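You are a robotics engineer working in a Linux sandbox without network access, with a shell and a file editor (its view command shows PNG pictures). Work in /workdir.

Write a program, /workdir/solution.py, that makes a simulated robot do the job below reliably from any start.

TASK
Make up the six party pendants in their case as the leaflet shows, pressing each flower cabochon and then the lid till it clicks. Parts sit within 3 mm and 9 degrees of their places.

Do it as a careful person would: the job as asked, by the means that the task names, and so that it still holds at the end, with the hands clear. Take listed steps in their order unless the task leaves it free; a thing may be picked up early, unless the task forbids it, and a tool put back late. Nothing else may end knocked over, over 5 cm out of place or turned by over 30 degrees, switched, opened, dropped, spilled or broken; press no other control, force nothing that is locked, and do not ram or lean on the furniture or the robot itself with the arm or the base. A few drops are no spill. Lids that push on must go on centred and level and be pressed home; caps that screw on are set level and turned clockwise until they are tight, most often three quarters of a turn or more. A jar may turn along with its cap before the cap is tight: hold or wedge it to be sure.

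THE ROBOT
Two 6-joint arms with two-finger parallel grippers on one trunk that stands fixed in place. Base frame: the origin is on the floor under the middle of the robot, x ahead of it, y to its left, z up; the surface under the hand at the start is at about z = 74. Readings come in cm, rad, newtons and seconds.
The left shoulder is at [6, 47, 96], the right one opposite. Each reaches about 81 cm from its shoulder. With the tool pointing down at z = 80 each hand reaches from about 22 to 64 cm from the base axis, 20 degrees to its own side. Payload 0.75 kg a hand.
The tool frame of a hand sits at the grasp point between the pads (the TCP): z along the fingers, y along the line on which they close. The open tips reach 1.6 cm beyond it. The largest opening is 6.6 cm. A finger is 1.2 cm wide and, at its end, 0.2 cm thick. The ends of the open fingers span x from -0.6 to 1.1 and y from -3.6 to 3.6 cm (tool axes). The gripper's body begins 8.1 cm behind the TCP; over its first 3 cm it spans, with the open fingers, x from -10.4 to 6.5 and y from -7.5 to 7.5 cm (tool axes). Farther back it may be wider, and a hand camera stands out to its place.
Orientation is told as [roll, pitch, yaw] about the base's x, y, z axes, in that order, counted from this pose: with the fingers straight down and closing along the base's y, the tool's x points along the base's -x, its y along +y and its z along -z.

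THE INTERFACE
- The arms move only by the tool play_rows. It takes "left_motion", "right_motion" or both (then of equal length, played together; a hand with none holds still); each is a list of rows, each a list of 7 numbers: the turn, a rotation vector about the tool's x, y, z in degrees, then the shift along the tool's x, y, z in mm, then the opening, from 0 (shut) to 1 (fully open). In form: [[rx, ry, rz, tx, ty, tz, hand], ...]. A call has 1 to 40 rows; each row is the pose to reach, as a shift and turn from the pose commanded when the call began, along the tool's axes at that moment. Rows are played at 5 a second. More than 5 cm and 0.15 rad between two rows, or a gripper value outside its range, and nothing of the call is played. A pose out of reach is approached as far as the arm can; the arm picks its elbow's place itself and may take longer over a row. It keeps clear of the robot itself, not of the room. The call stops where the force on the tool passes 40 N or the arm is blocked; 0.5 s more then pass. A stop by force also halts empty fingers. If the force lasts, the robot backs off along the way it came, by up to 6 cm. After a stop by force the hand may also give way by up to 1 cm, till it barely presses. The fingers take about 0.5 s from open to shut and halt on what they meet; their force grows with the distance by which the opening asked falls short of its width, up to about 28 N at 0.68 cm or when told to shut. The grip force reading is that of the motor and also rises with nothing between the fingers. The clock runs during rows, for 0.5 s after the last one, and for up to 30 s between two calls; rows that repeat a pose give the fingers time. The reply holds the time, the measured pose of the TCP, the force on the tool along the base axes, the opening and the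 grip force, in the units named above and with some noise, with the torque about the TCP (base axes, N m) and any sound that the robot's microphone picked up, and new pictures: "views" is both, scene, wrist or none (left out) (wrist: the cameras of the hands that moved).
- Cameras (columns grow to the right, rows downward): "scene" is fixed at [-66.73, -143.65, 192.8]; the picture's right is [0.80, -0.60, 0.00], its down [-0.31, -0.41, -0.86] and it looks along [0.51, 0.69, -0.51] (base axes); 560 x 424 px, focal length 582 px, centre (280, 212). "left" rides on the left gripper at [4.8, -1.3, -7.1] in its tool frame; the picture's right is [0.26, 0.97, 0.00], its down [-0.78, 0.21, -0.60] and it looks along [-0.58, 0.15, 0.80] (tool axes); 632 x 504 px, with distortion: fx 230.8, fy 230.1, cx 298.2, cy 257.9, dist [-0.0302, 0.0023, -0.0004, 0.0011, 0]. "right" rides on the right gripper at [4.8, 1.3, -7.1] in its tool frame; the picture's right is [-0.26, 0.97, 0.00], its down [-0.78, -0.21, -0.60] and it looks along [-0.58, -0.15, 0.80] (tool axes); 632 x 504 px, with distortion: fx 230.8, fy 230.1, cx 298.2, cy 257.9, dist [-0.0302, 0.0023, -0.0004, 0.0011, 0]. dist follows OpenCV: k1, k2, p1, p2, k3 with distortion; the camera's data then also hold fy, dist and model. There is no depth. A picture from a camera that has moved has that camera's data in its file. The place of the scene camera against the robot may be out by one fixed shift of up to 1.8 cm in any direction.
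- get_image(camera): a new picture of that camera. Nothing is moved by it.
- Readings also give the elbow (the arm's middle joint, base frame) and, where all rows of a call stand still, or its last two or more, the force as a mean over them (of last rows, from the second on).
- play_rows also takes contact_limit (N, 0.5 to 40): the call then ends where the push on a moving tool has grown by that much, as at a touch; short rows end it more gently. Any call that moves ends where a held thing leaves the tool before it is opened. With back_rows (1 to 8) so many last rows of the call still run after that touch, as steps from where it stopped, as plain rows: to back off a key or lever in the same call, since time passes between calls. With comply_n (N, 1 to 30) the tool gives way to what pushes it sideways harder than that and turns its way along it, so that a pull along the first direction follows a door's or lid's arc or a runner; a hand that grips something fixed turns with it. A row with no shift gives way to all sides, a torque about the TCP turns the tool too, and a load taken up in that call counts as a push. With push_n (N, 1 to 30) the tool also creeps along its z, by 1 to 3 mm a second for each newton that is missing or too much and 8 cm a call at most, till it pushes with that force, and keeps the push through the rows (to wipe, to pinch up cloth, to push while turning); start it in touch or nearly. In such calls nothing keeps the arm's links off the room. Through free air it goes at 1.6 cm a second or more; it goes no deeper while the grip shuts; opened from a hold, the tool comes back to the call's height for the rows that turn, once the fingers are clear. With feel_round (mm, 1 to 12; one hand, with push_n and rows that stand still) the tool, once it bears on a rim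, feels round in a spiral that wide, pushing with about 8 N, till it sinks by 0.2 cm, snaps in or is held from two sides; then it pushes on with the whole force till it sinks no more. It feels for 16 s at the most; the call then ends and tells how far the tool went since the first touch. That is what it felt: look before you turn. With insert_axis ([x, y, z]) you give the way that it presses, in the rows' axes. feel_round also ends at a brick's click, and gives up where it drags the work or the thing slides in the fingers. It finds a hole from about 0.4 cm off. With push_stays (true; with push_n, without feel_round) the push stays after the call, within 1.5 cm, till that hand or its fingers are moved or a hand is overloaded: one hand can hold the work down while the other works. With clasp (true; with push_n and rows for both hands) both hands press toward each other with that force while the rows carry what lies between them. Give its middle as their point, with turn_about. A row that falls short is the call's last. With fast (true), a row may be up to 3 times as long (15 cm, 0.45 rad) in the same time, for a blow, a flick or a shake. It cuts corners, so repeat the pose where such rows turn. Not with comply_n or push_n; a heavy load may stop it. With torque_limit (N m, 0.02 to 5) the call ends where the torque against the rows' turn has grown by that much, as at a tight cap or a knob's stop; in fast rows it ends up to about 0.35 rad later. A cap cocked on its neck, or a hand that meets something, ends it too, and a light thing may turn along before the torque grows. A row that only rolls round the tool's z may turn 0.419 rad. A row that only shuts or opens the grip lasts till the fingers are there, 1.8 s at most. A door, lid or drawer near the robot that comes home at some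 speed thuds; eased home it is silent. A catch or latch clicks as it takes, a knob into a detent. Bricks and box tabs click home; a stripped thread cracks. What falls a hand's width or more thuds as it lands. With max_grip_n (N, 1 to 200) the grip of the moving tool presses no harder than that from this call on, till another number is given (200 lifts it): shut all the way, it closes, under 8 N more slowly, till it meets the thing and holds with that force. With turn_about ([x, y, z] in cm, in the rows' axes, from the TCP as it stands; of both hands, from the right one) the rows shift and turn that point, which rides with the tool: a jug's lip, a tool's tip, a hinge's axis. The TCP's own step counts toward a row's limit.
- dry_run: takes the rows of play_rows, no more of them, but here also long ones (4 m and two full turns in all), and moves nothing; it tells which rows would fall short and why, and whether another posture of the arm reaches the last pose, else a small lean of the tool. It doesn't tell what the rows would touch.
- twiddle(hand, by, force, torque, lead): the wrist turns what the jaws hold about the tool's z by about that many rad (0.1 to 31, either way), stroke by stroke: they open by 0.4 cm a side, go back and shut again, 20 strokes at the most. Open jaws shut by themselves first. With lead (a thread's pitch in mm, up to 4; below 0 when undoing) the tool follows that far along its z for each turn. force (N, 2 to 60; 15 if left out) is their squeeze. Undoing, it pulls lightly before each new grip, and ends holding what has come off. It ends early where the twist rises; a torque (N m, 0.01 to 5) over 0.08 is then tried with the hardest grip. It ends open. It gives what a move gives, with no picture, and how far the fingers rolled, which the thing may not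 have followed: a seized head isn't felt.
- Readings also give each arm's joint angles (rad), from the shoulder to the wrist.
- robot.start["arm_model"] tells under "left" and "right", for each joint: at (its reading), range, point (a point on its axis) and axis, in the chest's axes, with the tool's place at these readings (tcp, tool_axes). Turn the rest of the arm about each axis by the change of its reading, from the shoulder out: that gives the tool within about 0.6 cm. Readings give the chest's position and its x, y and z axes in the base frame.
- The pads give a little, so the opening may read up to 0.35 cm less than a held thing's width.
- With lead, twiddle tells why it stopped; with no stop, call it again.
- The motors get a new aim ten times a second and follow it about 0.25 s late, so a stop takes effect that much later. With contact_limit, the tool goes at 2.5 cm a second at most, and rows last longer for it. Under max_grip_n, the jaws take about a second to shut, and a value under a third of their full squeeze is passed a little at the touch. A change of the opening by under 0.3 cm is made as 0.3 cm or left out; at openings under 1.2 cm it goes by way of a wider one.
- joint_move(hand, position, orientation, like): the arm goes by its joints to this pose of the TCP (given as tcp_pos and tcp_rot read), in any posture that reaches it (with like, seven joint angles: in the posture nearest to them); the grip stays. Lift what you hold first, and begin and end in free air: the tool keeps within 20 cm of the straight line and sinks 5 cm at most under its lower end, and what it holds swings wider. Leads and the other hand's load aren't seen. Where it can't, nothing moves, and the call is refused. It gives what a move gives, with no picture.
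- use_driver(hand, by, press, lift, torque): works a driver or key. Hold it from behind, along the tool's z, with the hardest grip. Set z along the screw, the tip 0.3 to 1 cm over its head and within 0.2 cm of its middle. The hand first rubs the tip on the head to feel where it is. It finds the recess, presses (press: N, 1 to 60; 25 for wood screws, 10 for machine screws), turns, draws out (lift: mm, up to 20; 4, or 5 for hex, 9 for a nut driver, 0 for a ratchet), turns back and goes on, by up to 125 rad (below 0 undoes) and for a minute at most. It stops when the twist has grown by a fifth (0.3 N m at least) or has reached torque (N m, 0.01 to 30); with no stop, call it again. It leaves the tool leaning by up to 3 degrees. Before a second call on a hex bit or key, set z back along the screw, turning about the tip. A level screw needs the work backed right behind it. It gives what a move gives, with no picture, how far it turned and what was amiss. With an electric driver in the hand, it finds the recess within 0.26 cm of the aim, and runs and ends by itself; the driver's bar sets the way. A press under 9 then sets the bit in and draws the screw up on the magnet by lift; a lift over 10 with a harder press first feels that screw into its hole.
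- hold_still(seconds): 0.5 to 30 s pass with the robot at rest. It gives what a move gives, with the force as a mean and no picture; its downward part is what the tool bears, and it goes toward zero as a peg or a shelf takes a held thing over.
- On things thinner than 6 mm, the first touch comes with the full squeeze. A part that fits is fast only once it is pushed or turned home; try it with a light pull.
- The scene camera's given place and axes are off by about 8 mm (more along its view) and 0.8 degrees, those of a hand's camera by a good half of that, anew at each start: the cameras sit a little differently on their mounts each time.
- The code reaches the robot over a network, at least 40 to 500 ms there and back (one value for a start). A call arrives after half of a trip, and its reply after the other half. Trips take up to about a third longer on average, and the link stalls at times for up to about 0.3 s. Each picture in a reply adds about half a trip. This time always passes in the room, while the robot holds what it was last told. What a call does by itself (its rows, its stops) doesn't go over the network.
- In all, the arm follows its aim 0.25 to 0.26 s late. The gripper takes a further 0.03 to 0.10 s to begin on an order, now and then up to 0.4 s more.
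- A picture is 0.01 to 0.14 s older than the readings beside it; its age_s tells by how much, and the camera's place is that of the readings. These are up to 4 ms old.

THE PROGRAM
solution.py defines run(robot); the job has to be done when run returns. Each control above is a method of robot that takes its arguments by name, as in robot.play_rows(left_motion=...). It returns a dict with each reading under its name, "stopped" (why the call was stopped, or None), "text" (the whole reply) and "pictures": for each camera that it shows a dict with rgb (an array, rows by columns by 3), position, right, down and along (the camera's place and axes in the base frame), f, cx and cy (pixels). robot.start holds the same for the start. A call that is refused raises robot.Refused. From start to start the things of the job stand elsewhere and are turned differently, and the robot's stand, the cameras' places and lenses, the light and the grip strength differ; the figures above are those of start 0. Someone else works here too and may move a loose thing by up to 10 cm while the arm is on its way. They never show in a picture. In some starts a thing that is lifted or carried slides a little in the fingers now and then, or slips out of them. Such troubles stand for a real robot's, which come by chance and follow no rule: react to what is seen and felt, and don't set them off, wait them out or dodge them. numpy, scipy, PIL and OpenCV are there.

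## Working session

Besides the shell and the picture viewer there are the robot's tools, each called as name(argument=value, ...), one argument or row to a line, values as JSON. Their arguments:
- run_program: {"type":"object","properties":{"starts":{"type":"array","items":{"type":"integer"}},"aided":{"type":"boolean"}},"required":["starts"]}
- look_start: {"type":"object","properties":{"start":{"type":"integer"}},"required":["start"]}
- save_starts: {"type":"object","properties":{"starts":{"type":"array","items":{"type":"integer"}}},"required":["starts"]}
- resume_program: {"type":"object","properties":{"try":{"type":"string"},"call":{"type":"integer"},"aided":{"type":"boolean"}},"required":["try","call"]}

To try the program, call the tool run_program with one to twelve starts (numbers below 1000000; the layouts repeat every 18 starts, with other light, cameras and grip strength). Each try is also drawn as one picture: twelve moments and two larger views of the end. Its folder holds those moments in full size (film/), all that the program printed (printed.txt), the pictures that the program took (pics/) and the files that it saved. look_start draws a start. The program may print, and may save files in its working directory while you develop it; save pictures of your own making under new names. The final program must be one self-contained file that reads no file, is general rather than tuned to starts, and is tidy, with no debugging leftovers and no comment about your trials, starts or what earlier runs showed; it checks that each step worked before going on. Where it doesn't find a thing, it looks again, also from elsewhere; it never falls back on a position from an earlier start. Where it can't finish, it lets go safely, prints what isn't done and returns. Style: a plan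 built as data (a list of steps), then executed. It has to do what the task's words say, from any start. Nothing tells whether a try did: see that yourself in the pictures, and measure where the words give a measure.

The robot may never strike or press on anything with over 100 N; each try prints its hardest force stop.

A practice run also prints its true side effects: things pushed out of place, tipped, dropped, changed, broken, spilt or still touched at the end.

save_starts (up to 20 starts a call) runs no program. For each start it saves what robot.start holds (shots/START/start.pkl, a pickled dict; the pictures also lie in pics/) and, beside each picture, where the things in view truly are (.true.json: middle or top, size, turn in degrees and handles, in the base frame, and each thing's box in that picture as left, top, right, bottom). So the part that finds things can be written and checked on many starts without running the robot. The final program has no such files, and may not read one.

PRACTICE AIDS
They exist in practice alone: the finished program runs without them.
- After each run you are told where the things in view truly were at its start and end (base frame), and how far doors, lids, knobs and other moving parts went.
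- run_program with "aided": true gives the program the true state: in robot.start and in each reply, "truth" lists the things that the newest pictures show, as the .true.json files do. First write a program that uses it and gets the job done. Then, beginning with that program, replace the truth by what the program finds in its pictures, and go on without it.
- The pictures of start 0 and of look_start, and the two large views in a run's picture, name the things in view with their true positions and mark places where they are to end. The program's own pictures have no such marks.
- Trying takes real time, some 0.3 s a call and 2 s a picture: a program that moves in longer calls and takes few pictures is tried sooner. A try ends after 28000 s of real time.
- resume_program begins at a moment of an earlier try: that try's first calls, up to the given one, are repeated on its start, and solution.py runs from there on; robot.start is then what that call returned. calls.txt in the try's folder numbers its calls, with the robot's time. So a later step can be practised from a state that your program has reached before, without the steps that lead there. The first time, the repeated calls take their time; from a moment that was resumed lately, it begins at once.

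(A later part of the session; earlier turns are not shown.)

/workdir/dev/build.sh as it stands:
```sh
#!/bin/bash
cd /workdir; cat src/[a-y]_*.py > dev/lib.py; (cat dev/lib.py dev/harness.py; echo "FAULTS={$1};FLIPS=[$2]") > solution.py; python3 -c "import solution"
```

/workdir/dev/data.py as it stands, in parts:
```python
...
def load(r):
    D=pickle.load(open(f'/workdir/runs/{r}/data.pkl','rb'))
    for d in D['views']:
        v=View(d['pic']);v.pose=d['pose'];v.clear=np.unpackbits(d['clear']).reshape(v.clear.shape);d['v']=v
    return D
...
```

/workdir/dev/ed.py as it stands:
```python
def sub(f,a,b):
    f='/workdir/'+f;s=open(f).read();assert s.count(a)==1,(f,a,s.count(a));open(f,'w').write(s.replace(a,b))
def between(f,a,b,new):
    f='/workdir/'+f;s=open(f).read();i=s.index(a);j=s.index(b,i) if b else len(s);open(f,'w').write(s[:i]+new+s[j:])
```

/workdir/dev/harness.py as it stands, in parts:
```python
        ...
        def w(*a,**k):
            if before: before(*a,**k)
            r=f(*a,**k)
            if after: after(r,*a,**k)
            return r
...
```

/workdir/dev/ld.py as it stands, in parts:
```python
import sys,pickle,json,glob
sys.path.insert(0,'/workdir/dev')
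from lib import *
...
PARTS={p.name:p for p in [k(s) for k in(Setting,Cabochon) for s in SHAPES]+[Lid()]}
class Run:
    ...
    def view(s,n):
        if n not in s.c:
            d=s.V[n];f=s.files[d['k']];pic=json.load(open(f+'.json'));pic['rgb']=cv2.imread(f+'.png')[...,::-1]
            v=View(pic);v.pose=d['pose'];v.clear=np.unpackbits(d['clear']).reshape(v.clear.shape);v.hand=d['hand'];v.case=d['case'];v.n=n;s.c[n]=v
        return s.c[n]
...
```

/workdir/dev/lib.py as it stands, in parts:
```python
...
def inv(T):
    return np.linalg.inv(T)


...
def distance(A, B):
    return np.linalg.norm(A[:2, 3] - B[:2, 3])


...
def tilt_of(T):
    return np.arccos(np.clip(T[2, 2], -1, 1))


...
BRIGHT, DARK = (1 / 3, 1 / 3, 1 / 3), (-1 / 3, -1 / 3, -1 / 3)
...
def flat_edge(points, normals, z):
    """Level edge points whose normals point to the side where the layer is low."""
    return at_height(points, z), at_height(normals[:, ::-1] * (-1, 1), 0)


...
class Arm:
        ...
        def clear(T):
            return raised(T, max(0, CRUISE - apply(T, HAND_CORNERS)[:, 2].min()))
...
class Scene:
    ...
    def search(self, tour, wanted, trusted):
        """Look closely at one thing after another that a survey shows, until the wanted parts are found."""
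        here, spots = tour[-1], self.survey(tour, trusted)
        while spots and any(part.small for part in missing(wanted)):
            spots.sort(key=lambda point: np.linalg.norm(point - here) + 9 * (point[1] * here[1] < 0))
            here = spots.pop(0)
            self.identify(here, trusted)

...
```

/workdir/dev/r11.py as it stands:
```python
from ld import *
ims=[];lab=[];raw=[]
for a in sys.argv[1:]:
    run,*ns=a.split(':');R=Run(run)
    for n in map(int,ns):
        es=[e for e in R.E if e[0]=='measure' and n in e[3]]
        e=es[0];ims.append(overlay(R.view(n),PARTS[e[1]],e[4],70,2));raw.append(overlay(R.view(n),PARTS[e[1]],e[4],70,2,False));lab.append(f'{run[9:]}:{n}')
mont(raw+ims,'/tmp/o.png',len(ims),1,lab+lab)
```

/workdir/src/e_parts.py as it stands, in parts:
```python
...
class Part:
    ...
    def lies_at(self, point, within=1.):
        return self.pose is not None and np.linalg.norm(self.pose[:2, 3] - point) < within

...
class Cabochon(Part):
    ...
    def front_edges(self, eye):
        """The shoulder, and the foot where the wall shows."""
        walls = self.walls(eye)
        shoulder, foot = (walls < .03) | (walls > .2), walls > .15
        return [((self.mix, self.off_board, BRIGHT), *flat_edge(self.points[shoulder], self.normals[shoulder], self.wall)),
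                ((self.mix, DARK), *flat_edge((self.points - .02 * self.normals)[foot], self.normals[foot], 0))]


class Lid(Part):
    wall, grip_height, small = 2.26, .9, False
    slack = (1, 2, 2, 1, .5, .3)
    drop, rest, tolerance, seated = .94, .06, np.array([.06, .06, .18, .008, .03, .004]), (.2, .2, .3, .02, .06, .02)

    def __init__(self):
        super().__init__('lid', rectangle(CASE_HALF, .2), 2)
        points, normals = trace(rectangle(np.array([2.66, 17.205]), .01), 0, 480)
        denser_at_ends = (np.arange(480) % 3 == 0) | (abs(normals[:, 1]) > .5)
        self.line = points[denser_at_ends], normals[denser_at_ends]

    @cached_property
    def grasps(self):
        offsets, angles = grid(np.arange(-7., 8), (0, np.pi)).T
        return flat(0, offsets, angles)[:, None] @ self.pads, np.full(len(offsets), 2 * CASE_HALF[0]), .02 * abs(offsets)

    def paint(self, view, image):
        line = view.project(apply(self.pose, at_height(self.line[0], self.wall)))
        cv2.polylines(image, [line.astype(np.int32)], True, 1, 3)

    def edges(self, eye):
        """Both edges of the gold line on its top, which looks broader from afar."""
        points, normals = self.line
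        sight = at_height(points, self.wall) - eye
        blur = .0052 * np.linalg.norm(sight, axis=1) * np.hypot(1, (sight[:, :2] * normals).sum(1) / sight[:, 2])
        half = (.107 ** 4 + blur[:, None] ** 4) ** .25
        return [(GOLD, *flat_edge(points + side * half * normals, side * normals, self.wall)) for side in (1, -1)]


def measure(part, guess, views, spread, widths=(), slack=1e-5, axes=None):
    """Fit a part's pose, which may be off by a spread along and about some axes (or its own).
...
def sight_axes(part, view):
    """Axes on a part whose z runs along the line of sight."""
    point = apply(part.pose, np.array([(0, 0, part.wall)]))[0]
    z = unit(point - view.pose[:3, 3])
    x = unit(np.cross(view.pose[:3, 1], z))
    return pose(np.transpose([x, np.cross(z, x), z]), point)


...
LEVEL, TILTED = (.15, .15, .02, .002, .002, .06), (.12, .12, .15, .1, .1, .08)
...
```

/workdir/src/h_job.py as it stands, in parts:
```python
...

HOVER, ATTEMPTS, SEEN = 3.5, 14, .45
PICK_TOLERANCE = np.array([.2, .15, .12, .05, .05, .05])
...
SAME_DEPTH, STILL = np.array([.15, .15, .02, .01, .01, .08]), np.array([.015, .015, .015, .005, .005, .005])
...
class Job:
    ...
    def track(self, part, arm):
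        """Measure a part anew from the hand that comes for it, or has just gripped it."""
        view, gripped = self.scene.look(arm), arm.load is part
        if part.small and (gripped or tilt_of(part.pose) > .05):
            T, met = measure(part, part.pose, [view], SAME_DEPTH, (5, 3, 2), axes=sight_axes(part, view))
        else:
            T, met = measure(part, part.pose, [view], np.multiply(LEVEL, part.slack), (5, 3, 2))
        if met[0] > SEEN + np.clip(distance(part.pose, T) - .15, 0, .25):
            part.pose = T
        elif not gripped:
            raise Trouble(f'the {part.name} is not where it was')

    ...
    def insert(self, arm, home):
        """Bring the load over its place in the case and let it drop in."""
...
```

run_program(
  starts=[131,136,140,142,133,135],
)

```text
start 131: the program ran to its end; ended at 1648 s after 890 calls; force stops 0; side effects: none; picture: runs/027_start131/film.png
truly, at the start (base frame, cm): round pendant setting middle [34.3, 19.2, 75.5], turned 108.0 degrees; square pendant setting middle [33.9, 40.1, 75.5], turned 38.0 degrees; teardrop pendant setting middle [62.9, 2.5, 75.5], turned 169.0 degrees; hexagon pendant setting middle [33.9, 8.9, 75.5], turned 114.0 degrees; oval pendant setting middle [61.4, 8.2, 75.5], turned -178.0 degrees; triangle pendant setting middle [62.4, 18.6, 75.5], turned -167.0 degrees; red flower cabochon middle [57.2, -28.6, 74.6], turned 94.0 degrees; yellow flower cabochon middle [34.9, -25.9, 75.2], turned 84.0 degrees; blue flower cabochon middle [63.4, -23.4, 75.7], turned 14.0 degrees; pink flower cabochon middle [55.2, -13.1, 75.7], turned 94.0 degrees; purple flower cabochon middle [42.7, -21.5, 75.7], turned -43.0 degrees; green flower cabochon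 middle [61.4, -7.8, 75.7], turned 149.0 degrees; clear pendant case lid middle [41.0, 9.0, 76.2], turned -90.0 degrees; teal project board middle [48.5, 9.0, 74.5], turned -90.0 degrees; long pendant case middle [52.0, 9.0, 75.8], turned -90.0 degrees
truly, at the end (base frame, cm): round pendant setting middle [51.7, 23.1, 76.3], turned -89.0 degrees; square pendant setting middle [51.7, 17.5, 76.3], turned -90.0 degrees; teardrop pendant setting middle [51.7, 11.9, 76.3], turned -89.0 degrees; hexagon pendant setting middle [51.8, 6.4, 76.3], turned -90.0 degrees; oval pendant setting middle [51.8, 0.7, 76.3], turned -92.0 degrees; triangle pendant setting middle [51.7, -5.0, 76.3], turned -90.0 degrees; red flower cabochon middle [51.5, 23.1, 76.8], turned 176.0 degrees; yellow flower cabochon middle [51.5, 17.5, 76.8], turned -180.0 degrees; blue flower cabochon middle [51.4, 11.9, 76.8], turned -90.0 degrees; pink flower cabochon middle [51.5, 6.3, 76.8], turned -31.0 degrees; purple flower cabochon middle [51.5, 0.7, 76.8], turned -91.0 degrees; green flower cabochon middle [50.9, -5.2, 76.8], turned 149.0 degrees; clear pendant case lid middle [51.8, 9.1, 76.8], turned -90.0 degrees; teal project board middle [48.5, 9.0, 74.5], turned -90.0 degrees; long pendant case middle [51.8, 9.1, 75.8], turned -90.0 degrees
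All six pendants are made up and the case is shut.

start 136: the program ran to its end; ended at 1742 s after 942 calls; force stops 0; side effects: none; picture: runs/027_start136/film.png
truly, at the start (base frame, cm): round pendant setting middle [48.1, 42.4, 75.5], turned 128.0 degrees; square pendant setting middle [34.3, 29.7, 75.5], turned -89.0 degrees; teardrop pendant setting middle [62.0, 17.1, 75.5], turned -43.0 degrees; hexagon pendant setting middle [60.6, 28.9, 75.5], turned -177.0 degrees; oval pendant setting middle [39.7, 36.5, 75.5], turned -78.0 degrees; triangle pendant setting middle [53.2, 32.3, 75.5], turned 12.0 degrees; red flower cabochon middle [36.9, -29.2, 74.6], turned 155.0 degrees; yellow flower cabochon middle [36.2, -16.3, 75.7], turned 4.0 degrees; blue flower cabochon middle [51.4, -11.5, 75.7], turned -70.0 degrees; pink flower cabochon middle [32.8, 11.7, 75.2], turned -67.0 degrees; purple flower cabochon middle [51.4, -28.9, 74.6], turned -25.0 degrees; green flower cabochon middle [64.8, -8.7, 74.9], turned -148.0 degrees; clear pendant case lid middle [41.0, 9.0, 76.2], turned -90.0 degrees; teal project board middle [48.5, 9.0, 74.5], turned -90.0 degrees; long pendant case middle [52.0, 9.0, 75.8], turned -90.0 degrees
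truly, at the end (base frame, cm): round pendant setting middle [51.7, 23.1, 76.3], turned -91.0 degrees; square pendant setting middle [51.6, 17.6, 76.3], turned -90.0 degrees; teardrop pendant setting middle [51.6, 12.0, 76.3], turned -90.0 degrees; hexagon pendant setting middle [51.7, 6.4, 76.3], turned -89.0 degrees; oval pendant setting middle [51.7, 0.8, 76.3], turned -91.0 degrees; triangle pendant setting middle [51.6, -4.8, 76.3], turned -90.0 degrees; red flower cabochon middle [51.4, 23.1, 76.8], turned -58.0 degrees; yellow flower cabochon middle [51.3, 17.6, 76.8], turned 1.0 degrees; blue flower cabochon middle [51.3, 12.0, 76.8], turned -92.0 degrees; pink flower cabochon middle [51.4, 6.4, 76.8], turned 90.0 degrees; purple flower cabochon middle [51.4, 0.8, 76.8], turned -91.0 degrees; green flower cabochon middle [50.8, -4.5, 76.8], turned 30.0 degrees; clear pendant case lid middle [51.6, 9.2, 76.8], turned 90.0 degrees; teal project board middle [48.5, 9.0, 74.5], turned -90.0 degrees; long pendant case middle [51.6, 9.2, 75.8], turned -90.0 degrees
All six pendants are made up and the case is shut.

start 140: the program ran to its end; ended at 2043 s after 994 calls; force stops 0; side effects: none; picture: runs/027_start140/film.png
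truly, at the start (base frame, cm): round pendant setting middle [51.9, 33.4, 75.5], turned -78.0 degrees; square pendant setting middle [27.0, 11.8, 74.9], turned -95.0 degrees; teardrop pendant setting middle [54.0, 7.2, 75.5], turned -101.0 degrees; hexagon pendant setting middle [42.5, 38.8, 75.1], turned -3.0 degrees; oval pendant setting middle [32.0, 30.2, 75.5], turned -65.0 degrees; triangle pendant setting middle [29.7, 39.2, 74.8], turned -65.0 degrees; red flower cabochon middle [52.4, -34.3, 74.6], turned 149.0 degrees; yellow flower cabochon middle [52.1, -19.4, 75.7], turned -149.0 degrees; blue flower cabochon middle [52.6, 12.6, 75.7], turned -5.0 degrees; pink flower cabochon middle [57.9, -18.3, 75.7], turned 85.0 degrees; purple flower cabochon middle [39.3, -26.8, 75.7], turned -160.0 degrees; green flower cabochon middle [27.1, -28.6, 74.9], turned 81.0 degrees; clear pendant case lid middle [36.0, 4.0, 76.2], turned -90.0 degrees; teal project board middle [43.5, 4.0, 74.5], turned -90.0 degrees; long pendant case middle [47.0, 4.0, 75.8], turned -90.0 degrees
truly, at the end (base frame, cm): round pendant setting middle [46.7, 18.0, 76.3], turned -91.0 degrees; square pendant setting middle [46.7, 12.4, 76.3], turned -91.0 degrees; teardrop pendant setting middle [46.8, 6.8, 76.3], turned -90.0 degrees; hexagon pendant setting middle [46.7, 1.1, 76.3], turned -91.0 degrees; oval pendant setting middle [46.7, -4.5, 76.3], turned -91.0 degrees; triangle pendant setting middle [46.8, -10.0, 76.3], turned -89.0 degrees; red flower cabochon middle [46.4, 18.0, 76.8], turned -73.0 degrees; yellow flower cabochon middle [46.4, 12.4, 76.8], turned -91.0 degrees; blue flower cabochon middle [46.5, 6.8, 76.8], turned -90.0 degrees; pink flower cabochon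 middle [46.4, 1.1, 76.8], turned 149.0 degrees; purple flower cabochon middle [46.4, -4.5, 76.8], turned -88.0 degrees; green flower cabochon middle [27.1, -28.6, 74.9], turned 81.0 degrees; clear pendant case lid middle [36.0, 4.0, 76.2], turned -90.0 degrees
Not done (it failed too often): put the green cabochon on; p

start 142: the program ran to its end; ended at 1688 s after 1011 calls; force stops 2, the hardest at 42 N; side effects: none; picture: runs/027_start142/film.png
truly, at the start (base frame, cm): round pendant setting middle [37.5, 17.7, 75.0], turned 179.0 degrees; square pendant setting middle [64.9, 20.2, 75.5], turned 61.0 degrees; teardrop pendant setting middle [39.4, 24.0, 75.5], turned -91.0 degrees; hexagon pendant setting middle [52.6, 35.6, 75.5], turned 20.0 degrees; oval pendant setting middle [46.4, 32.8, 75.5], turned 76.0 degrees; triangle pendant setting middle [69.2, 30.8, 75.0], turned -40.0 degrees; red flower cabochon middle [58.9, -28.5, 75.7], turned -57.0 degrees; yellow flower cabochon middle [39.7, -31.8, 74.6], turned -73.0 degrees; blue flower cabochon middle [59.5, -17.8, 75.7], turned -48.0 degrees; pink flower cabochon middle [38.7, -12.5, 75.7], turned -16.0 degrees; purple flower cabochon middle [50.4, -35.0, 74.6], turned 58.0 degrees; green flower cabochon middle [70.2, -21.3, 74.9], turned -47.0 degrees; clear pendant case lid middle [46.0, 4.0, 76.2], turned -90.0 degrees; teal project board middle [53.5, 4.0, 74.5], turned -90.0 degrees; long pendant case middle [57.0, 4.0, 75.8], turned -90.0 degrees
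truly, at the end (base frame, cm): teardrop pendant setting middle [56.8, 6.9, 76.3], turned -88.0 degrees; hexagon pendant setting middle [57.1, 1.3, 76.3], turned -88.0 degrees; oval pendant setting middle [57.2, -4.4, 76.3], turned -87.0 degrees; triangle pendant setting middle [57.3, -9.9, 76.3], turned -88.0 degrees; red flower cabochon middle [56.1, 18.1, 76.8], turned -40.0 degrees; yellow flower cabochon middle [56.4, 12.5, 76.8], turned 2.0 degrees; blue flower cabochon middle [56.5, 6.9, 76.8], turned -89.0 degrees; pink flower cabochon middle [56.8, 1.3, 76.8], turned -28.0 degrees; purple flower cabochon middle [56.9, -4.4, 76.8], turned -90.0 degrees; green flower cabochon middle [56.5, -10.2, 76.8], turned 152.0 degrees; clear pendant case lid middle [56.9, 4.1, 76.8], turned -88.0 degrees
All six pendants are made up and the case is shut.

start 133: the program ran to its end; ended at 1569 s after 853 calls; force stops 1, the hardest at 40 N; side effects: none; picture: runs/027_start133/film.png
truly, at the start (base frame, cm): round pendant setting middle [52.8, 36.1, 75.5], turned 156.0 degrees; square pendant setting middle [35.0, 33.8, 75.5], turned -75.0 degrees; teardrop pendant setting middle [59.5, 17.6, 75.5], turned -147.0 degrees; hexagon pendant setting middle [32.4, 23.9, 75.0], turned -174.0 degrees; oval pendant setting middle [44.9, 24.7, 75.5], turned -79.0 degrees; triangle pendant setting middle [61.1, 27.3, 75.5], turned -1.0 degrees; red flower cabochon middle [45.7, -33.3, 74.6], turned 140.0 degrees; yellow flower cabochon middle [53.6, -35.1, 74.6], turned -92.0 degrees; blue flower cabochon middle [34.3, -15.7, 75.7], turned -126.0 degrees; pink flower cabochon middle [60.5, -31.3, 75.1], turned 6.0 degrees; purple flower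 cabochon middle [36.9, -34.6, 74.6], turned -24.0 degrees; green flower cabochon middle [62.9, 7.4, 75.7], turned 83.0 degrees; clear pendant case lid middle [41.0, 4.0, 76.2], turned -90.0 degrees; teal project board middle [48.5, 4.0, 74.5], turned -90.0 degrees; long pendant case middle [52.0, 4.0, 75.8], turned -90.0 degrees
truly, at the end (base frame, cm): square pendant setting middle [51.7, 12.6, 76.3], turned -90.0 degrees; teardrop pendant setting middle [51.7, 7.0, 76.3], turned -89.0 degrees; hexagon pendant setting middle [51.7, 1.3, 76.3], turned -91.0 degrees; oval pendant setting middle [51.8, -4.2, 76.3], turned -90.0 degrees; triangle pendant setting middle [51.7, -9.8, 76.3], turned -90.0 degrees; yellow flower cabochon middle [51.4, 12.6, 76.8], turned -91.0 degrees; blue flower cabochon middle [51.4, 7.0, 76.8], turned -88.0 degrees; pink flower cabochon middle [51.4, 1.3, 76.8], turned -31.0 degrees; purple flower cabochon middle [51.5, -4.2, 76.8], turned 89.0 degrees; green flower cabochon middle [50.9, -10.1, 76.8], turned 150.0 degrees; clear pendant case lid middle [51.7, 4.2, 76.8], turned -90.0 degrees
All six pendants are made up and the case is shut.

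start 135: the program ran to its end; ended at 1570 s after 864 calls; force stops 0; side effects: none; picture: runs/027_start135/film.png
truly, at the start (base frame, cm): round pendant setting middle [47.9, 40.9, 75.5], turned -112.0 degrees; square pendant setting middle [28.7, 24.6, 75.5], turned 25.0 degrees; teardrop pendant setting middle [36.7, 31.4, 75.5], turned -54.0 degrees; hexagon pendant setting middle [55.5, 16.5, 75.5], turned -110.0 degrees; oval pendant setting middle [27.7, 37.3, 75.0], turned -8.0 degrees; triangle pendant setting middle [56.4, 24.6, 75.5], turned 132.0 degrees; red flower cabochon middle [45.3, -30.1, 74.6], turned 100.0 degrees; yellow flower cabochon middle [52.9, -29.9, 74.6], turned 125.0 degrees; blue flower cabochon middle [57.5, -0.7, 75.7], turned 139.0 degrees; pink flower cabochon middle [58.0, -24.4, 75.7], turned -123.0 degrees; purple flower cabochon middle [35.0, -17.1, 75.7], turned 57.0 degrees; green flower cabochon middle [27.6, 4.3, 75.2], turned -85.0 degrees; clear pendant case lid middle [36.0, 9.0, 76.2], turned -90.0 degrees; long pendant case middle [47.0, 9.0, 75.8], turned -90.0 degrees; teal project board middle [43.5, 9.0, 74.5], turned -90.0 degrees
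truly, at the end (base frame, cm): round pendant setting middle [46.8, 23.1, 76.3], turned -90.0 degrees; square pendant setting middle [46.9, 17.4, 76.3], turned -90.0 degrees; teardrop pendant setting middle [46.8, 11.9, 76.3], turned -90.0 degrees; hexagon pendant setting middle [46.8, 6.3, 76.3], turned -89.0 degrees; oval pendant setting middle [46.8, 0.6, 76.3], turned -90.0 degrees; triangle pendant setting middle [46.8, -4.9, 76.3], turned -91.0 degrees; red flower cabochon middle [46.5, 23.1, 76.8], turned -112.0 degrees; yellow flower cabochon middle [46.6, 17.4, 76.8], turned 180.0 degrees; blue flower cabochon middle [46.5, 11.9, 76.8], turned -92.0 degrees; pink flower cabochon middle [46.5, 6.3, 76.8], turned 150.0 degrees; purple flower cabochon middle [46.5, 0.6, 76.8], turned -92.0 degrees; green flower cabochon middle [46.0, -5.2, 76.8], turned 149.0 degrees; clear pendant case lid middle [46.8, 9.0, 76.8], turned 90.0 degrees; teal project board middle [43.5, 9.0, 74.5], turned -90.0 degrees; long pendant case middle [46.8, 9.0, 75.8], turned -90.0 degrees
All six pendants are made up and the case is shut.
```

```bash
cd /workdir; for r in runs/027*; do echo == $r; grep -E "PRINT|END|settle False|!!.*(force|reach|thud)|reg " $r/out.txt | cut -c1-130 | sed -E 's/^\[[0-9]+\] (PRINT put the green)/\1/' | uniq -c; done; grep -E "green" runs/027_start140/out.txt | grep -v PRINT | head -6 | cut -c1-200; grep -h -E "plan green" runs/0{14,18,19}*start14/out.txt runs/015_start32/out.txt | cut -c1-170
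```

```text
== runs/027_start131
      1 [577]    settle False 2 [ 0.08  0.18  0.18  0.02 -0.    0.  ] [ 1.12  0.83  1.3  -0.35  0.78 -2.01] [0. 0. 0. 0. 0. 0.] [-2.0, -1.
      1 [584] PRINT put the blue cabochon on: the blue cabochon is not where it was
      1 [862]    reg right False (3.34 0.13 0.00 y-0 t0)
      1 [874]    reg right False (3.34 0.08 0.00 y-0 t0)
      1 [879]    reg left False (3.34 0.08 0.00 y-0 t0)
      1 [890] PRINT All six pendants are made up and the case is shut.
      1 [890] END 1648.2 cpu 143 MB 369
== runs/027_start133
      1 [14]    reg left False (3.00 16.33 0.00 y0 t0)
      1 [16]    reg left False (3.00 16.33 0.00 y0 t0)
      1 [18]    reg left False (3.00 16.33 0.00 y0 t0)
      1 [21]    reg left False (3.00 16.33 0.00 y0 t0)
      1 [24]    reg left False (3.00 16.33 0.00 y0 t0)
      1 [26]    reg left False (3.00 16.33 0.00 y0 t0)
      1 [28]    reg left True (3.47 -0.04 0.00 y0 t0)
      1 [623]    !! left snap stopped in row 3 (left hand): the force on the tool passed its limit at 40 N (the readings are from after th
      1 [773]    reg right False (3.33 0.04 0.00 y0 t0)
      1 [809]    reg right False (3.31 0.01 0.00 y0 t0)
      1 [820]    reg right False (3.33 0.01 0.00 y0 t0)
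      1 [832]    reg right False (3.33 0.01 0.00 y0 t0)
      1 [835]    reg left False (3.33 0.01 0.00 y0 t0)
      1 [836]    reg right False (3.33 0.01 0.00 y0 t0)
      1 [853] PRINT All six pendants are made up and the case is shut.
      1 [853] END 1568.8 cpu 132 MB 527
== runs/027_start135
      1 [848]    reg right False (3.37 0.08 0.00 y-0 t0)
      1 [864] PRINT All six pendants are made up and the case is shut.
      1 [864] END 1569.7 cpu 146 MB 360
== runs/027_start136
      1 [575]    reg left True (4.04 0.46 0.00 y1 t0)
      1 [598]    reg left True (3.42 0.03 0.00 y-0 t0)
      1 [807]    reg right False (3.21 0.03 0.00 y-0 t0)
      1 [820]    reg right False (3.21 0.04 0.00 y-0 t0)
      1 [849]    reg right False (3.19 0.05 0.00 y-0 t0)
      1 [863]    settle False 14 [ 0.22  0.04  0.01 -0.    0.06  0.01] [-0.62  0.96  0.95 -0.2   1.1  -2.15] [-0.   -0.05 -0.01  0.01 -0. 
      1 [863] PRINT put the lid on: the left hand did not get to its place
      1 [906]    reg right False (3.19 0.22 0.00 y-0 t0)
      1 [917]    reg right False (3.18 0.21 0.00 y-0 t0)
      1 [926]    reg left False (3.20 0.09 0.00 y-0 t0)
      1 [942] PRINT All six pendants are made up and the case is shut.
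      1 [942] END 1741.9 cpu 127 MB 528
== runs/027_start140
     14 PRINT put the green cabochon on: the green cabochon is not where it was
      1 [994] PRINT Not done (it failed too often): put the green cabochon on; press the green cabochon home; put the lid on; press the li
      1 [994] END 2042.9 cpu 185 MB 371
== runs/027_start142
      1 [740]    !! left None stopped in row 3 (left hand): the force on the tool passed its limit at 40 N (the readings are from after th
      1 [762]    !! left None stopped in row 2 (left hand): the force on the tool passed its limit at 42 N (the readings are from after th
      1 [799]    reg right True (3.68 0.17 0.00 y2 t0)
      1 PRINT put the green cabochon on: the green cabochon is not where it was
      1 [993]    reg right False (3.48 0.08 0.00 y2 t0)
      1 [1011] PRINT All six pendants are made up and the case is shut.
      1 [1011] END 1687.5 cpu 142 MB 351
[103]   recog [-16.25 -32.75] [('green ca', 1.01, '(-15.82 -33.06 -0.17 y-9 t90)')] 
[109]   recog [-16.25 -32.75] [('green ca', 1.16, '(-15.83 -33.00 -0.10 y111 t88)'), ('green ca', 1.11, 87)] 
[775]   recog [-15.83 -33.  ] [('green ca', 1.17, '(-15.82 -33.05 -0.25 y-10 t89)')] 
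[781]   recog [-15.83 -33.  ] [('green ca', 1.2, '(-15.82 -32.98 -0.12 y111 t88)'), ('green ca', 0.84, 82)] 
[781]   plan green cabochon (-15.82 -32.98 -0.12 y111 t88) right -30 1.5 h1.02 stop (-9.63 -26.69 0.62 y-75 t146) 
[783]    m green ca [-0.1  -0.34 -0.67 -0.01 -0.02  0.01] [0.42]
[742]   plan green cabochon (-15.85 -32.95 -0.07 y-12 t88) right 90 1.5 h1.02 stop (-13.62 -27.00 0.62 y0 t146) ([27.2, -28.5, 74.9], 81.0, 90)
[753]   plan green cabochon (-15.84 -33.05 -0.25 y-10 t89) right 90 1.6 h1.09 stop (-13.68 -27.00 0.65 y0 t140) ([27.2, -28.5, 74.9], 81.0, 90)
[778]   plan green cabochon (-11.59 -26.87 0.01 y0 t0) right 60 0.0 h0.38 direct ([31.7, -22.5, 75.7], 30.0, 0)
```

```bash
cd /workdir && awk -F'[][]' '$2>=781' runs/027_start140/out.txt | grep -E "plan| m green" | cut -c1-110 | head -16; cd dev; python3 r11.py 027_start140:$(awk -F'[][]' '$2>=781 && / m green/{printf "%s:",$2}' ../runs/027_start140/out.txt | cut -d: -f1-4) 027_start142:$(grep -B1 "not where" ../runs/027_start142/out.txt | head -1 | awk -F'[][]' '{print $2}') 027_start131:584; grep -B3 "not where" ../runs/027_start1{31,42}/out.txt | cut -c22-190
```

```text
[781]   plan green cabochon (-15.82 -32.98 -0.12 y111 t88) right -30 1.5 h1.02 stop (-9.63 -26.69 0.62 y-75 t1
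[783]    m green ca [-0.1  -0.34 -0.67 -0.01 -0.02  0.01] [0.42]
[797]   plan green cabochon (-15.82 -32.97 -0.07 y-129 t88) right -150 1.5 h1.02 stop (-9.39 -27.27 0.62 y120 
[799]    m green ca [-0.18  0.3  -0.63  0.03 -0.03 -0.01] [0.43]
[813]   plan green cabochon (-15.81 -32.98 -0.12 y-129 t88) right -150 1.5 h1.02 stop (-9.39 -27.27 0.62 y120 
[815]    m green ca [ 0.04  0.03  0.   -0.02 -0.    0.01] [0.41]
[829]   plan green cabochon (-15.82 -32.99 -0.16 y-129 t88) right -150 1.5 h1.02 stop (-9.39 -27.27 0.62 y120 
[831]    m green ca [-0.28  0.23 -0.65 -0.04  0.04  0.03] [0.39]
[845]   plan green cabochon (-15.83 -32.98 -0.14 y-129 t88) right -150 1.5 h1.02 stop (-9.39 -27.27 0.62 y120 
[847]    m green ca [ 0.05  0.04 -0.01 -0.02  0.01  0.01] [0.39]
[861]   plan green cabochon (-15.81 -32.98 -0.11 y-10 t88) right 90 1.5 h1.02 stop (-9.87 -27.00 0.62 y0 t146)
[863]    m green ca [ 0.34  0.03 -0.66 -0.01 -0.01 -0.  ] [0.44]
[877]   plan green cabochon (-15.85 -32.94 -0.20 y114 t86) right -30 1.5 h1.03 stop (-9.63 -26.69 0.62 y-75 t1
[879]    m green ca [-0.12  0.03 -0.04  0.01  0.03 -0.01] [0.37]
[893]   plan green cabochon (-15.82 -32.98 -0.08 y-9 t88) right 90 1.5 h1.02 stop (-9.87 -27.00 0.62 y0 t146) 
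[895]    m green ca [ 0.   -0.03  0.01  0.01  0.01  0.01] [0.41]
out.txt-[577]   release 
out.txt-[579]   plan blue cabochon (-12.83 -5.86 0.00 y44 t0) left 60 -0.1 h0.42 direct 
out.txt-[584]    m blue cab [-0.28  0.38 -0.    0.    0.   -0.  ] [0.19]
out.txt:[584] PRINT put the blue cabochon on: the blue cabochon is not where it was

out.txt-[835]    face 1.25
out.txt-[835]   plan green cabochon (16.39 -25.54 -0.87 y-75 t27) right 180 -1.0 h0.95 stop (-9.55 -26.78 0.58 y90 t151) 
out.txt-[839]    m green ca [ 0.07 -0.02 -0.06 -0.01 -0.14  0.03] [0.42]
out.txt:[839] PRINT put the green cabochon on: the green cabochon is not where it was
```

View /tmp/o.png

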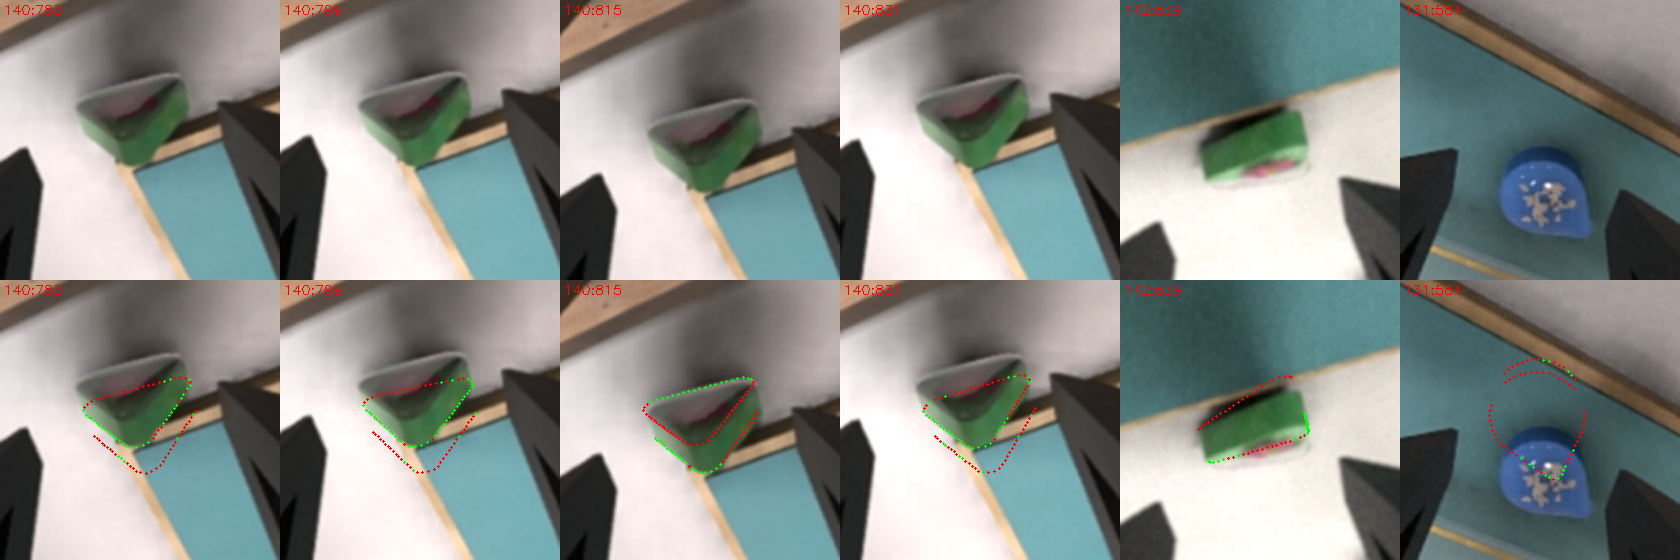

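```bash
cd /workdir && grep -h '!!' runs/02[67]*/out.txt | grep -vE "(snap|click) None" | cut -c1-210;  awk -F'[][]' '$2>=728 && $2<=812' runs/027_start142/out.txt | grep -vE "face|!!.*stopped" | cut -c1-120 | head -60; cat > /tmp/e.py <<'EOF'
import sys; sys.path.insert(0,'/workdir/dev')
from ed import *
between('src/e_parts.py',"        shoulder, foot = (walls < .03)","\n\nclass Lid","""        kinds = [((self.off_board, BRIGHT), walls < .03, 0, self.wall), ((BRIGHT, DARK), walls > .2, 0, self.wall),
                 ((self.off_board, DARK), walls > .15, .02, 0)]
        return [((self.mix, *mixes), *flat_edge((self.points - inset * self.normals)[shown], self.normals[shown], z))
                for mixes, shown, inset, z in kinds]
""")
sub('src/h_job.py',"""        if met[0] > SEEN + np.clip(distance(part.pose, T) - .15, 0, .25):
            part.pose = T
        elif not gripped:
""","""        confirmed = met[0] > GLIMPSED and part.last_place is not None and part.lies_at(part.last_place, .25)
        if met[0] > SEEN + np.clip(distance(part.pose, T) - .15, 0, .25):
            part.pose = T
        elif not gripped and not confirmed:
""")
sub('src/h_job.py',"HOVER, ATTEMPTS, SEEN = 3.5, 14, .45","HOVER, ATTEMPTS = 3.5, 14\nSEEN, GLIMPSED = .45, .25")
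EOF
python3 /tmp/e.py && dev/build.sh && cd dev && cat > r15.py <<'EOF'
from ld import *
import collections
out=collections.defaultdict(list)
for run in sorted(glob.glob('/workdir/runs/'+sys.argv[1]+'*')):
    r=run.split('/')[-1];R=Run(r);k=9
    for e in R.E:
        k=0 if e[0]=='plan' else k+1
        if e[0]=='measure' and k<=3 and e[1]!='lid' and len(e[3])==1:
            v=R.view(e[3][0]);p=PARTS[e[1]];p.pose=e[2]
            T,m=measure(p,p.pose,[v],SAME_DEPTH,(5,3,2),axes=sight_axes(p,v)) if k==3 or tilt_of(p.pose)>.05 else measure(p,p.pose,[v],LEVEL,(5,3,2))
            R.c.clear();out[e[1]].append((m[0],distance(T,p.pose)))
            if m[0]<.6 or distance(T,p.pose)>.25: print(f'{r[9:]}:{e[3][0]}',e[1][:6],k,'%.2f d%.2f'%(m[0],distance(T,p.pose)),end='; ')
print()
for k,a in out.items():
    a=np.array(a);print(k[:6],len(a),np.percentile(a[:,0],[0,10,50]),np.percentile(a[:,1],[50,90]),end='; ')
EOF
python3 r15.py 027; echo; python3 r13.py 027
```

```text
[724]    !! right snap stopped in row 2 (right hand): the force on the tool passed its limit at 40 N (the readings are from after the stop); the commanded pose is now the measured one [-6.9, -6.8, -0.1] [ 3.29 
[577]    !! right None stopped in row 1 (right hand): the held thing left the tool; the commanded pose is now the measured one [-2.0, -1.3, -1.0] [-12.92  -6.09   0.94] 0.0
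[623]    !! left snap stopped in row 3 (left hand): the force on the tool passed its limit at 40 N (the readings are from after the stop); the commanded pose is now the measured one [-8.0, 6.8, -1.1] [3.14 2.78
[740]    !! left None stopped in row 3 (left hand): the force on the tool passed its limit at 40 N (the readings are from after the stop); the commanded pose is now the measured one [-17.8, 16.9, 1.1] [ 2.82 -2
[762]    !! left None stopped in row 2 (left hand): the force on the tool passed its limit at 42 N (the readings are from after the stop); the commanded pose is now the measured one [7.8, -7.4, 1.5] [ 2.59 -2.4
[728]    m pink cab [ 0.06 -0.06 -0.03 -0.03 -0.05  0.  ] [0.97 0.91 0.9 ]
[728]   seated 
[728] DONE put the pink cabochon on t=1239  case None (3.25 0.12 0.00 y0 t0)
[733]    settle True 0 [ 0.06 -0.03 -0.18 -0.    0.   -0.  ]
[735]    push 3 [-0.02 -0.04 -0.04] [-6.9, 6.1, 7.1]
[736]    push 8 [-0.12  0.03 -0.04] [4.9, -4.0, 9.5]
[737]    push 12 [-0.23  0.07 -0.04] [22.4, -22.0, 13.0]
[738]    push 16 [-0.39  0.22 -0.1 ] [14.4, -13.0, 16.8]
[739]    push 20 [-0.43  0.23 -0.12] [14.0, -11.1, 21.0]
[746]    m pink cab [-0.05 -0.07  0.12 -0.03 -0.05  0.01] [0.75 0.73]
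[746]   seated 
[753]    settle True 2 [-0.11  0.06  0.08  0.    0.   -0.  ]
[755]    push 3 [ 0.05  0.09 -0.03] [17.1, -14.6, 8.2]
[756]    push 8 [-0.07  0.15 -0.07] [21.9, -19.7, 10.4]
[757]    push 12 [-0.1   0.21 -0.1 ] [13.0, -13.2, 13.3]
[758]    push 16 [-0.29  0.4  -0.12] [-0.2, -1.1, 17.4]
[759]    push 20 [-0.29  0.41 -0.14] [18.7, -18.2, 21.7]
[760]    push 24 [-0.35  0.46 -0.17] [21.3, -22.3, 24.3]
[761]    push 28 [-0.42  0.58 -0.19] [11.3, -14.4, 28.1]
[768]    m pink cab [-0.01  0.03  0.01 -0.02 -0.04  0.  ] [0.92 0.85]
[768]   seated 
[776]    settle True 2 [ 0.06 -0.1   0.09  0.01  0.01  0.03]
[778]    push 3 [0.01 0.2  0.01] [9.3, 6.0, 9.1]
[779]    push 8 [-0.11  0.08 -0.05] [10.6, 7.3, 12.8]
[780]    !! right snap None [13.0, 8.9, 15.2] [ 2.7  -2.3   2.58] 0.0
[780]    push 12 [-0.14 -0.05 -0.05] [13.0, 8.9, 15.2]
[781]    push 0 [-0.11  0.1  -0.03] [6.2, 1.7, 7.3]
[784] DONE press the pink cabochon home t=1335  case None (3.05 0.29 0.00 y0 t0)
[784]   plan purple cabochon (-3.09 -39.00 -1.08 y149 t0) right -90 0.5 h0.58 direct 
[787]    m purple c [-0.01  0.03 -0.01 -0.    0.    0.01] [0.98]
[789]    m purple c [ 0.01  0.   -0.01 -0.    0.   -0.01] [1.]
[790]    settle True 1 [-0.09 -0.06 -0.14  0.01 -0.01  0.01]
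[792]    settle True 1 [ 0.02  0.12 -0.03  0.01 -0.01 -0.  ]
[794]    m purple c [-0.   -0.05 -0.    0.   -0.01  0.04] [0.97]
[795]   picked 2.11 2.22 [-0.04 -0.03 -0.04 -0.   -0.01  0.04]
[799]    reg right True (3.68 0.17 0.00 y2 t0)
[799]    still purple c  [0.47]
[799]    m purple c [ 0.01  0.05  0.08  0.02  0.   -0.04] [0.56]
[801]    still purple c  [0.64]
[801]    m purple c [-0.01  0.04 -0.    0.02  0.   -0.03] [0.79]
[801]    SLID [-0.01 -0.02 -0.01 -0.   -0.    0.04]
[807]    settle True 6 [ 0.05 -0.05 -0.1  -0.    0.01 -0.  ]
[808]    still purple c  [0.62]
[808]    m purple c [-0.02  0.04 -0.12  0.02 -0.   -0.03] [0.72]
[808]    SLID [-0.01 -0.01 -0.01 -0.   -0.    0.03]
[808]   release 
131:584 blue c 1 0.19 d0.47; 131:805 green  3 0.59 d0.02; 133:729 green  3 0.45 d0.10; 135:326 oval s 1 0.59 d0.01; 135:770 green  3 0.59 d0.13; 140:831 green  1 0.55 d0.06; 140:879 green  1 0.59 d0.09; 140:911 green  1 0.59 d0.04; 140:943 green  1 0.57 d0.09; 140:959 green  1 0.59 d0.05; 140:975 green  1 0.60 d0.04; 140:991 green  1 0.58 d0.11; 142:384 triang 3 0.61 d0.34; 142:839 green  1 0.42 d0.07; 142:851 green  1 0.53 d0.12; 142:853 green  2 0.50 d0.05; 
round  21 [0.82 0.85 0.95] [0.01 0.04]; square 24 [0.64 0.77 0.92] [0.02 0.06]; teardr 21 [0.85 0.9  0.96] [0.03 0.08]; hexago 24 [0.77 0.83 0.94] [0.01 0.05]; oval s 33 [0.59 0.9  0.98] [0.02 0.08]; triang 36 [0.61 0.81 0.94] [0.02 0.05]; red ca 36 [0.77 0.83 0.96] [0.02 0.06]; yellow 36 [0.62 0.79 0.98] [0.03 0.05]; blue c 34 [0.19 0.85 0.98] [0.02 0.07]; pink c 27 [0.88 0.96 1.  ] [0.02 0.04]; purple 24 [0.92 0.97 1.  ] [0.02 0.04]; green  42 [0.42 0.55 0.69] [0.04 0.11]; 
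red ca 24 still [0.57 0.82 0.89] shift [0.83 0.85 0.95] d [0.04 0.07] off [0.19 0.38 0.47]
yellow 25 still [0.66 0.78 0.96] shift [0.77 0.79 0.96] d [0.03 0.1 ] off [0.35 0.46 0.56]
blue c 27 still [0.12 0.51 0.76] shift [0.57 0.76 0.85] d [0.11 0.2 ] off [0.13 0.36 0.51]
pink c 24 still [0.05 0.3  0.8 ] shift [0.53 0.63 0.89] d [0.08 0.29] off [0.09 0.4  0.59]
purple 22 still [0.47 0.62 0.82] shift [0.56 0.75 0.9 ] d [0.05 0.12] off [0.09 0.19 0.35]
green  20 still [0.21 0.49 0.66] shift [0.22 0.57 0.83] d [0.1  0.29] off [0.1  0.26 0.36]
```

```bash
cd /workdir/dev && cat > r16.py <<'EOF'
import re,glob,numpy as np,pickle,collections
np.set_printoptions(precision=2,suppress=True,linewidth=170)
def vec(s): return np.array([float(x) for x in s.replace(',',' ').split()])
rows=collections.defaultdict(list);P=[]
for d in sorted(glob.glob('/workdir/runs/02[3678]*')):
    D=pickle.load(open(d+'/data.pkl','rb'))['views'];cur=[];side=None
    for l in open(d+'/out.txt'):
        n=int(l[1:l.index(']')]) if l[0]=='[' else 0
        m=re.search(r'push (\d+) \[(.*?)\] \[(.*?)\]',l)
        if m and int(m[1]): cur.append((n,int(m[1]),vec(m[2]),vec(m[3])))
        elif cur and ('DONE' in l or 'seated' in l):
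            v=[v for v in D if v['n']<cur[0][0]][-1];w=[v for v in D if v['n']>cur[0][0]+22][:1]
            sh=(np.linalg.inv(v['board'])@np.array([6,47 if v['side']=='left' else -47,0,1]))[:2];r=v['hand'][:2,3]-sh;R=np.linalg.norm(r);r/=R;t=np.array([-r[1],r[0]])
            loc=np.linalg.inv(v['case'])@v['hand'][:,3];mv=((w[0]['case']-v['case'])@loc)[:2] if w else np.full(2,np.nan)
            dr=cur[-1][2][:2]-cur[0][2][:2]
            P.append((R,v['hand'][:2,2]@r,cur[-1][1],cur[-1][3][2],cur[0][2][:2]@r,dr@r,dr@t,mv@r,mv@t,'DONE' in l));cur=[]
P=np.array(P);print('R lean F Fz first dr dt mvr mvt ok')
for lo,hi in ((0,50),(50,56),(56,60),(60,64),(64,68),(68,90)):
    for f0,f1 in ((0,12),(13,40)):
        s=P[(P[:,0]>lo)&(P[:,0]<=hi)&(P[:,2]>=f0)&(P[:,2]<=f1)]
        if len(s): print(len(s),np.nanmean(s,0),np.nanstd(s[:,[5,7]],0))
print(P[P[:,-1]==0]);print(np.unique(P[:,2],return_counts=True))
EOF
python3 r16.py 2>/dev/null
```

```text
R lean F Fz first dr dt mvr mvt ok
1 [49.75 -0.01 12.   14.8   0.1  -0.05  0.   -0.01 -0.02  1.  ] [0. 0.]
3 [48.14  0.   20.   21.73  0.03 -0.1   0.05 -0.   -0.    1.  ] [0.03 0.01]
13 [53.89 -0.01 10.77 14.66  0.03 -0.07  0.01 -0.   -0.01  1.  ] [0.03 0.02]
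36 [52.89 -0.   21.67 24.19  0.   -0.09 -0.01 -0.02 -0.    0.67] [0.04 0.05]
13 [58.42  0.16 10.77 14.62 -0.05 -0.09 -0.    0.01 -0.01  1.  ] [0.04 0.03]
27 [58.45  0.17 19.26 19.35 -0.01 -0.18 -0.01 -0.02  0.02  1.  ] [0.09 0.06]
17 [62.35  0.37 10.82 13.85 -0.04 -0.14  0.01  0.    0.01  1.  ] [0.05 0.04]
17 [61.62  0.33 17.41 17.5   0.02 -0.3  -0.   -0.02  0.01  1.  ] [0.1  0.03]
4 [65.74  0.44 11.   12.77 -0.02 -0.22 -0.   -0.01 -0.    1.  ] [0.01 0.01]
10 [66.09  0.47 18.4  18.39 -0.02 -0.37 -0.02 -0.06 -0.06  0.8 ] [0.15 0.09]
1 [69.6   0.58 12.   15.2   0.15 -0.28 -0.07  0.41 -0.6   1.  ] [0. 0.]
2 [68.2   0.49 18.   18.55  0.01 -0.48 -0.08 -0.12 -0.01  0.5 ] [0.   0.07]
[[54.45 -0.01 32.   33.1  -0.01 -0.05 -0.12  0.04 -0.06  0.  ]
 [54.74  0.   28.   27.1  -0.04 -0.12 -0.01 -0.01  0.03  0.  ]
 [54.45  0.01 32.   32.9  -0.07 -0.14 -0.02 -0.04  0.03  0.  ]
 [54.38  0.05 28.   28.7  -0.07 -0.21 -0.01 -0.09  0.06  0.  ]
 [53.67 -0.02 32.   34.8  -0.04 -0.07 -0.11 -0.03 -0.05  0.  ]
 [53.82 -0.   32.   34.1  -0.13 -0.08 -0.05 -0.07  0.03  0.  ]
 [53.74 -0.01 28.   30.4   0.02 -0.1  -0.06 -0.12 -0.02  0.  ]
 [53.55 -0.01 28.   31.1  -0.05 -0.11 -0.05 -0.07 -0.02  0.  ]
 [53.29 -0.01 28.   32.8  -0.02 -0.07 -0.02 -0.11 -0.06  0.  ]
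 [53.27 -0.01 24.   29.3   0.05 -0.12 -0.04 -0.13  0.01  0.  ]
 [53.09 -0.01 28.   29.9   0.05 -0.11 -0.01 -0.1   0.07  0.  ]
 [53.    0.   32.   32.1  -0.02 -0.07 -0.07 -0.12 -0.01  0.  ]
 [66.06  0.5  24.   24.8  -0.14 -0.49 -0.1  -0.11 -0.01  0.  ]
 [68.25  0.5  20.   21.    0.01 -0.48 -0.08 -0.19 -0.01  0.  ]
 [67.98  0.5  28.   28.1  -0.02 -0.68  0.04 -0.16  0.02  0.  ]]
(array([ 8., 12., 16., 20., 24., 28., 32.]), array([14, 35, 44, 31,  7,  8,  5]))
```

```bash
cd /workdir && for r in runs/027* runs/026_start1{08,14}; do grep DONE $r/out.txt | sed -E 's/.*case None \(([-0-9.]+) .*/\1/' | tr '\n' ' '; echo; done; grep -h "settle" runs/02[67]*/out.txt | awk '{print $4}' | sort -n | uniq -c | tr '\n' ' '; awk -F'[][]' '$2>=838 && $2<=866' runs/027_start136/out.txt | cut -c1-200
```

```text
3.50 3.50 3.50 3.50 3.51 3.49 3.46 3.47 3.46 3.46 3.46 3.46 3.45 3.46 3.44 3.44 3.41 3.42 3.37 3.38 3.34 3.34 3.34 
3.50 3.49 3.49 3.48 3.49 3.50 3.51 3.50 3.48 3.49 3.48 3.48 3.44 3.45 3.36 3.36 3.32 3.32 3.33 3.35 3.33 3.30 3.30 
3.50 3.50 3.51 3.50 3.50 3.50 3.49 3.50 3.50 3.52 3.49 3.51 3.51 3.52 3.50 3.51 3.43 3.44 3.38 3.38 3.37 3.38 3.38 
3.49 3.49 3.51 3.53 3.51 3.48 3.48 3.49 3.47 3.49 3.48 3.49 3.50 3.51 3.42 3.42 3.31 3.32 3.25 3.26 3.20 3.20 3.20 
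3.50 3.51 3.50 3.52 3.49 3.49 3.50 3.51 3.48 3.50 3.47 3.49 3.47 3.47 3.37 3.37 3.32 3.33 
3.51 3.49 3.49 3.49 3.49 3.49 3.51 3.53 3.49 3.49 3.38 3.37 3.35 3.37 3.25 3.05 3.69 3.69 3.66 3.63 3.48 3.51 3.51 
3.50 3.49 3.50 3.49 3.51 3.48 3.51 3.51 3.50 3.51 3.50 3.50 3.49 3.49 3.50 3.50 3.44 3.43 3.32 3.31 3.30 3.30 3.30 
3.50 3.50 3.50 3.51 3.48 3.47 3.49 3.48 3.48 3.50 3.47 3.48 3.50 3.47 3.37 3.37 3.33 3.33 3.31 3.32 3.31 3.31 3.31 
     45 0     462 1     118 2      63 3      42 4      30 5      16 6      18 7      18 8      24 9      16 10      10 11       4 12       5 13       3 14 [847]    settle True 14 [-0.01  0.06 -0.16  0.    0.06  0.  ] [-0.62  0.96  0.94 -0.21  1.11 -2.15] [ 0.   -0.01 -0.01  0.    0.01 -0.01] [-10.1, 7.7, 0.5]
[849]    reg right False (3.19 0.05 0.00 y-0 t0)
[849]    m lid [-0.01 -0.03 -0.    0.    0.01 -0.  ] [0.99 0.97]
[863]    settle False 14 [ 0.22  0.04  0.01 -0.    0.06  0.01] [-0.62  0.96  0.95 -0.2   1.1  -2.15] [-0.   -0.05 -0.01  0.01 -0.   -0.  ] [12.2, -9.1, -5.0]
[863] PRINT put the lid on: the left hand did not get to its place
```

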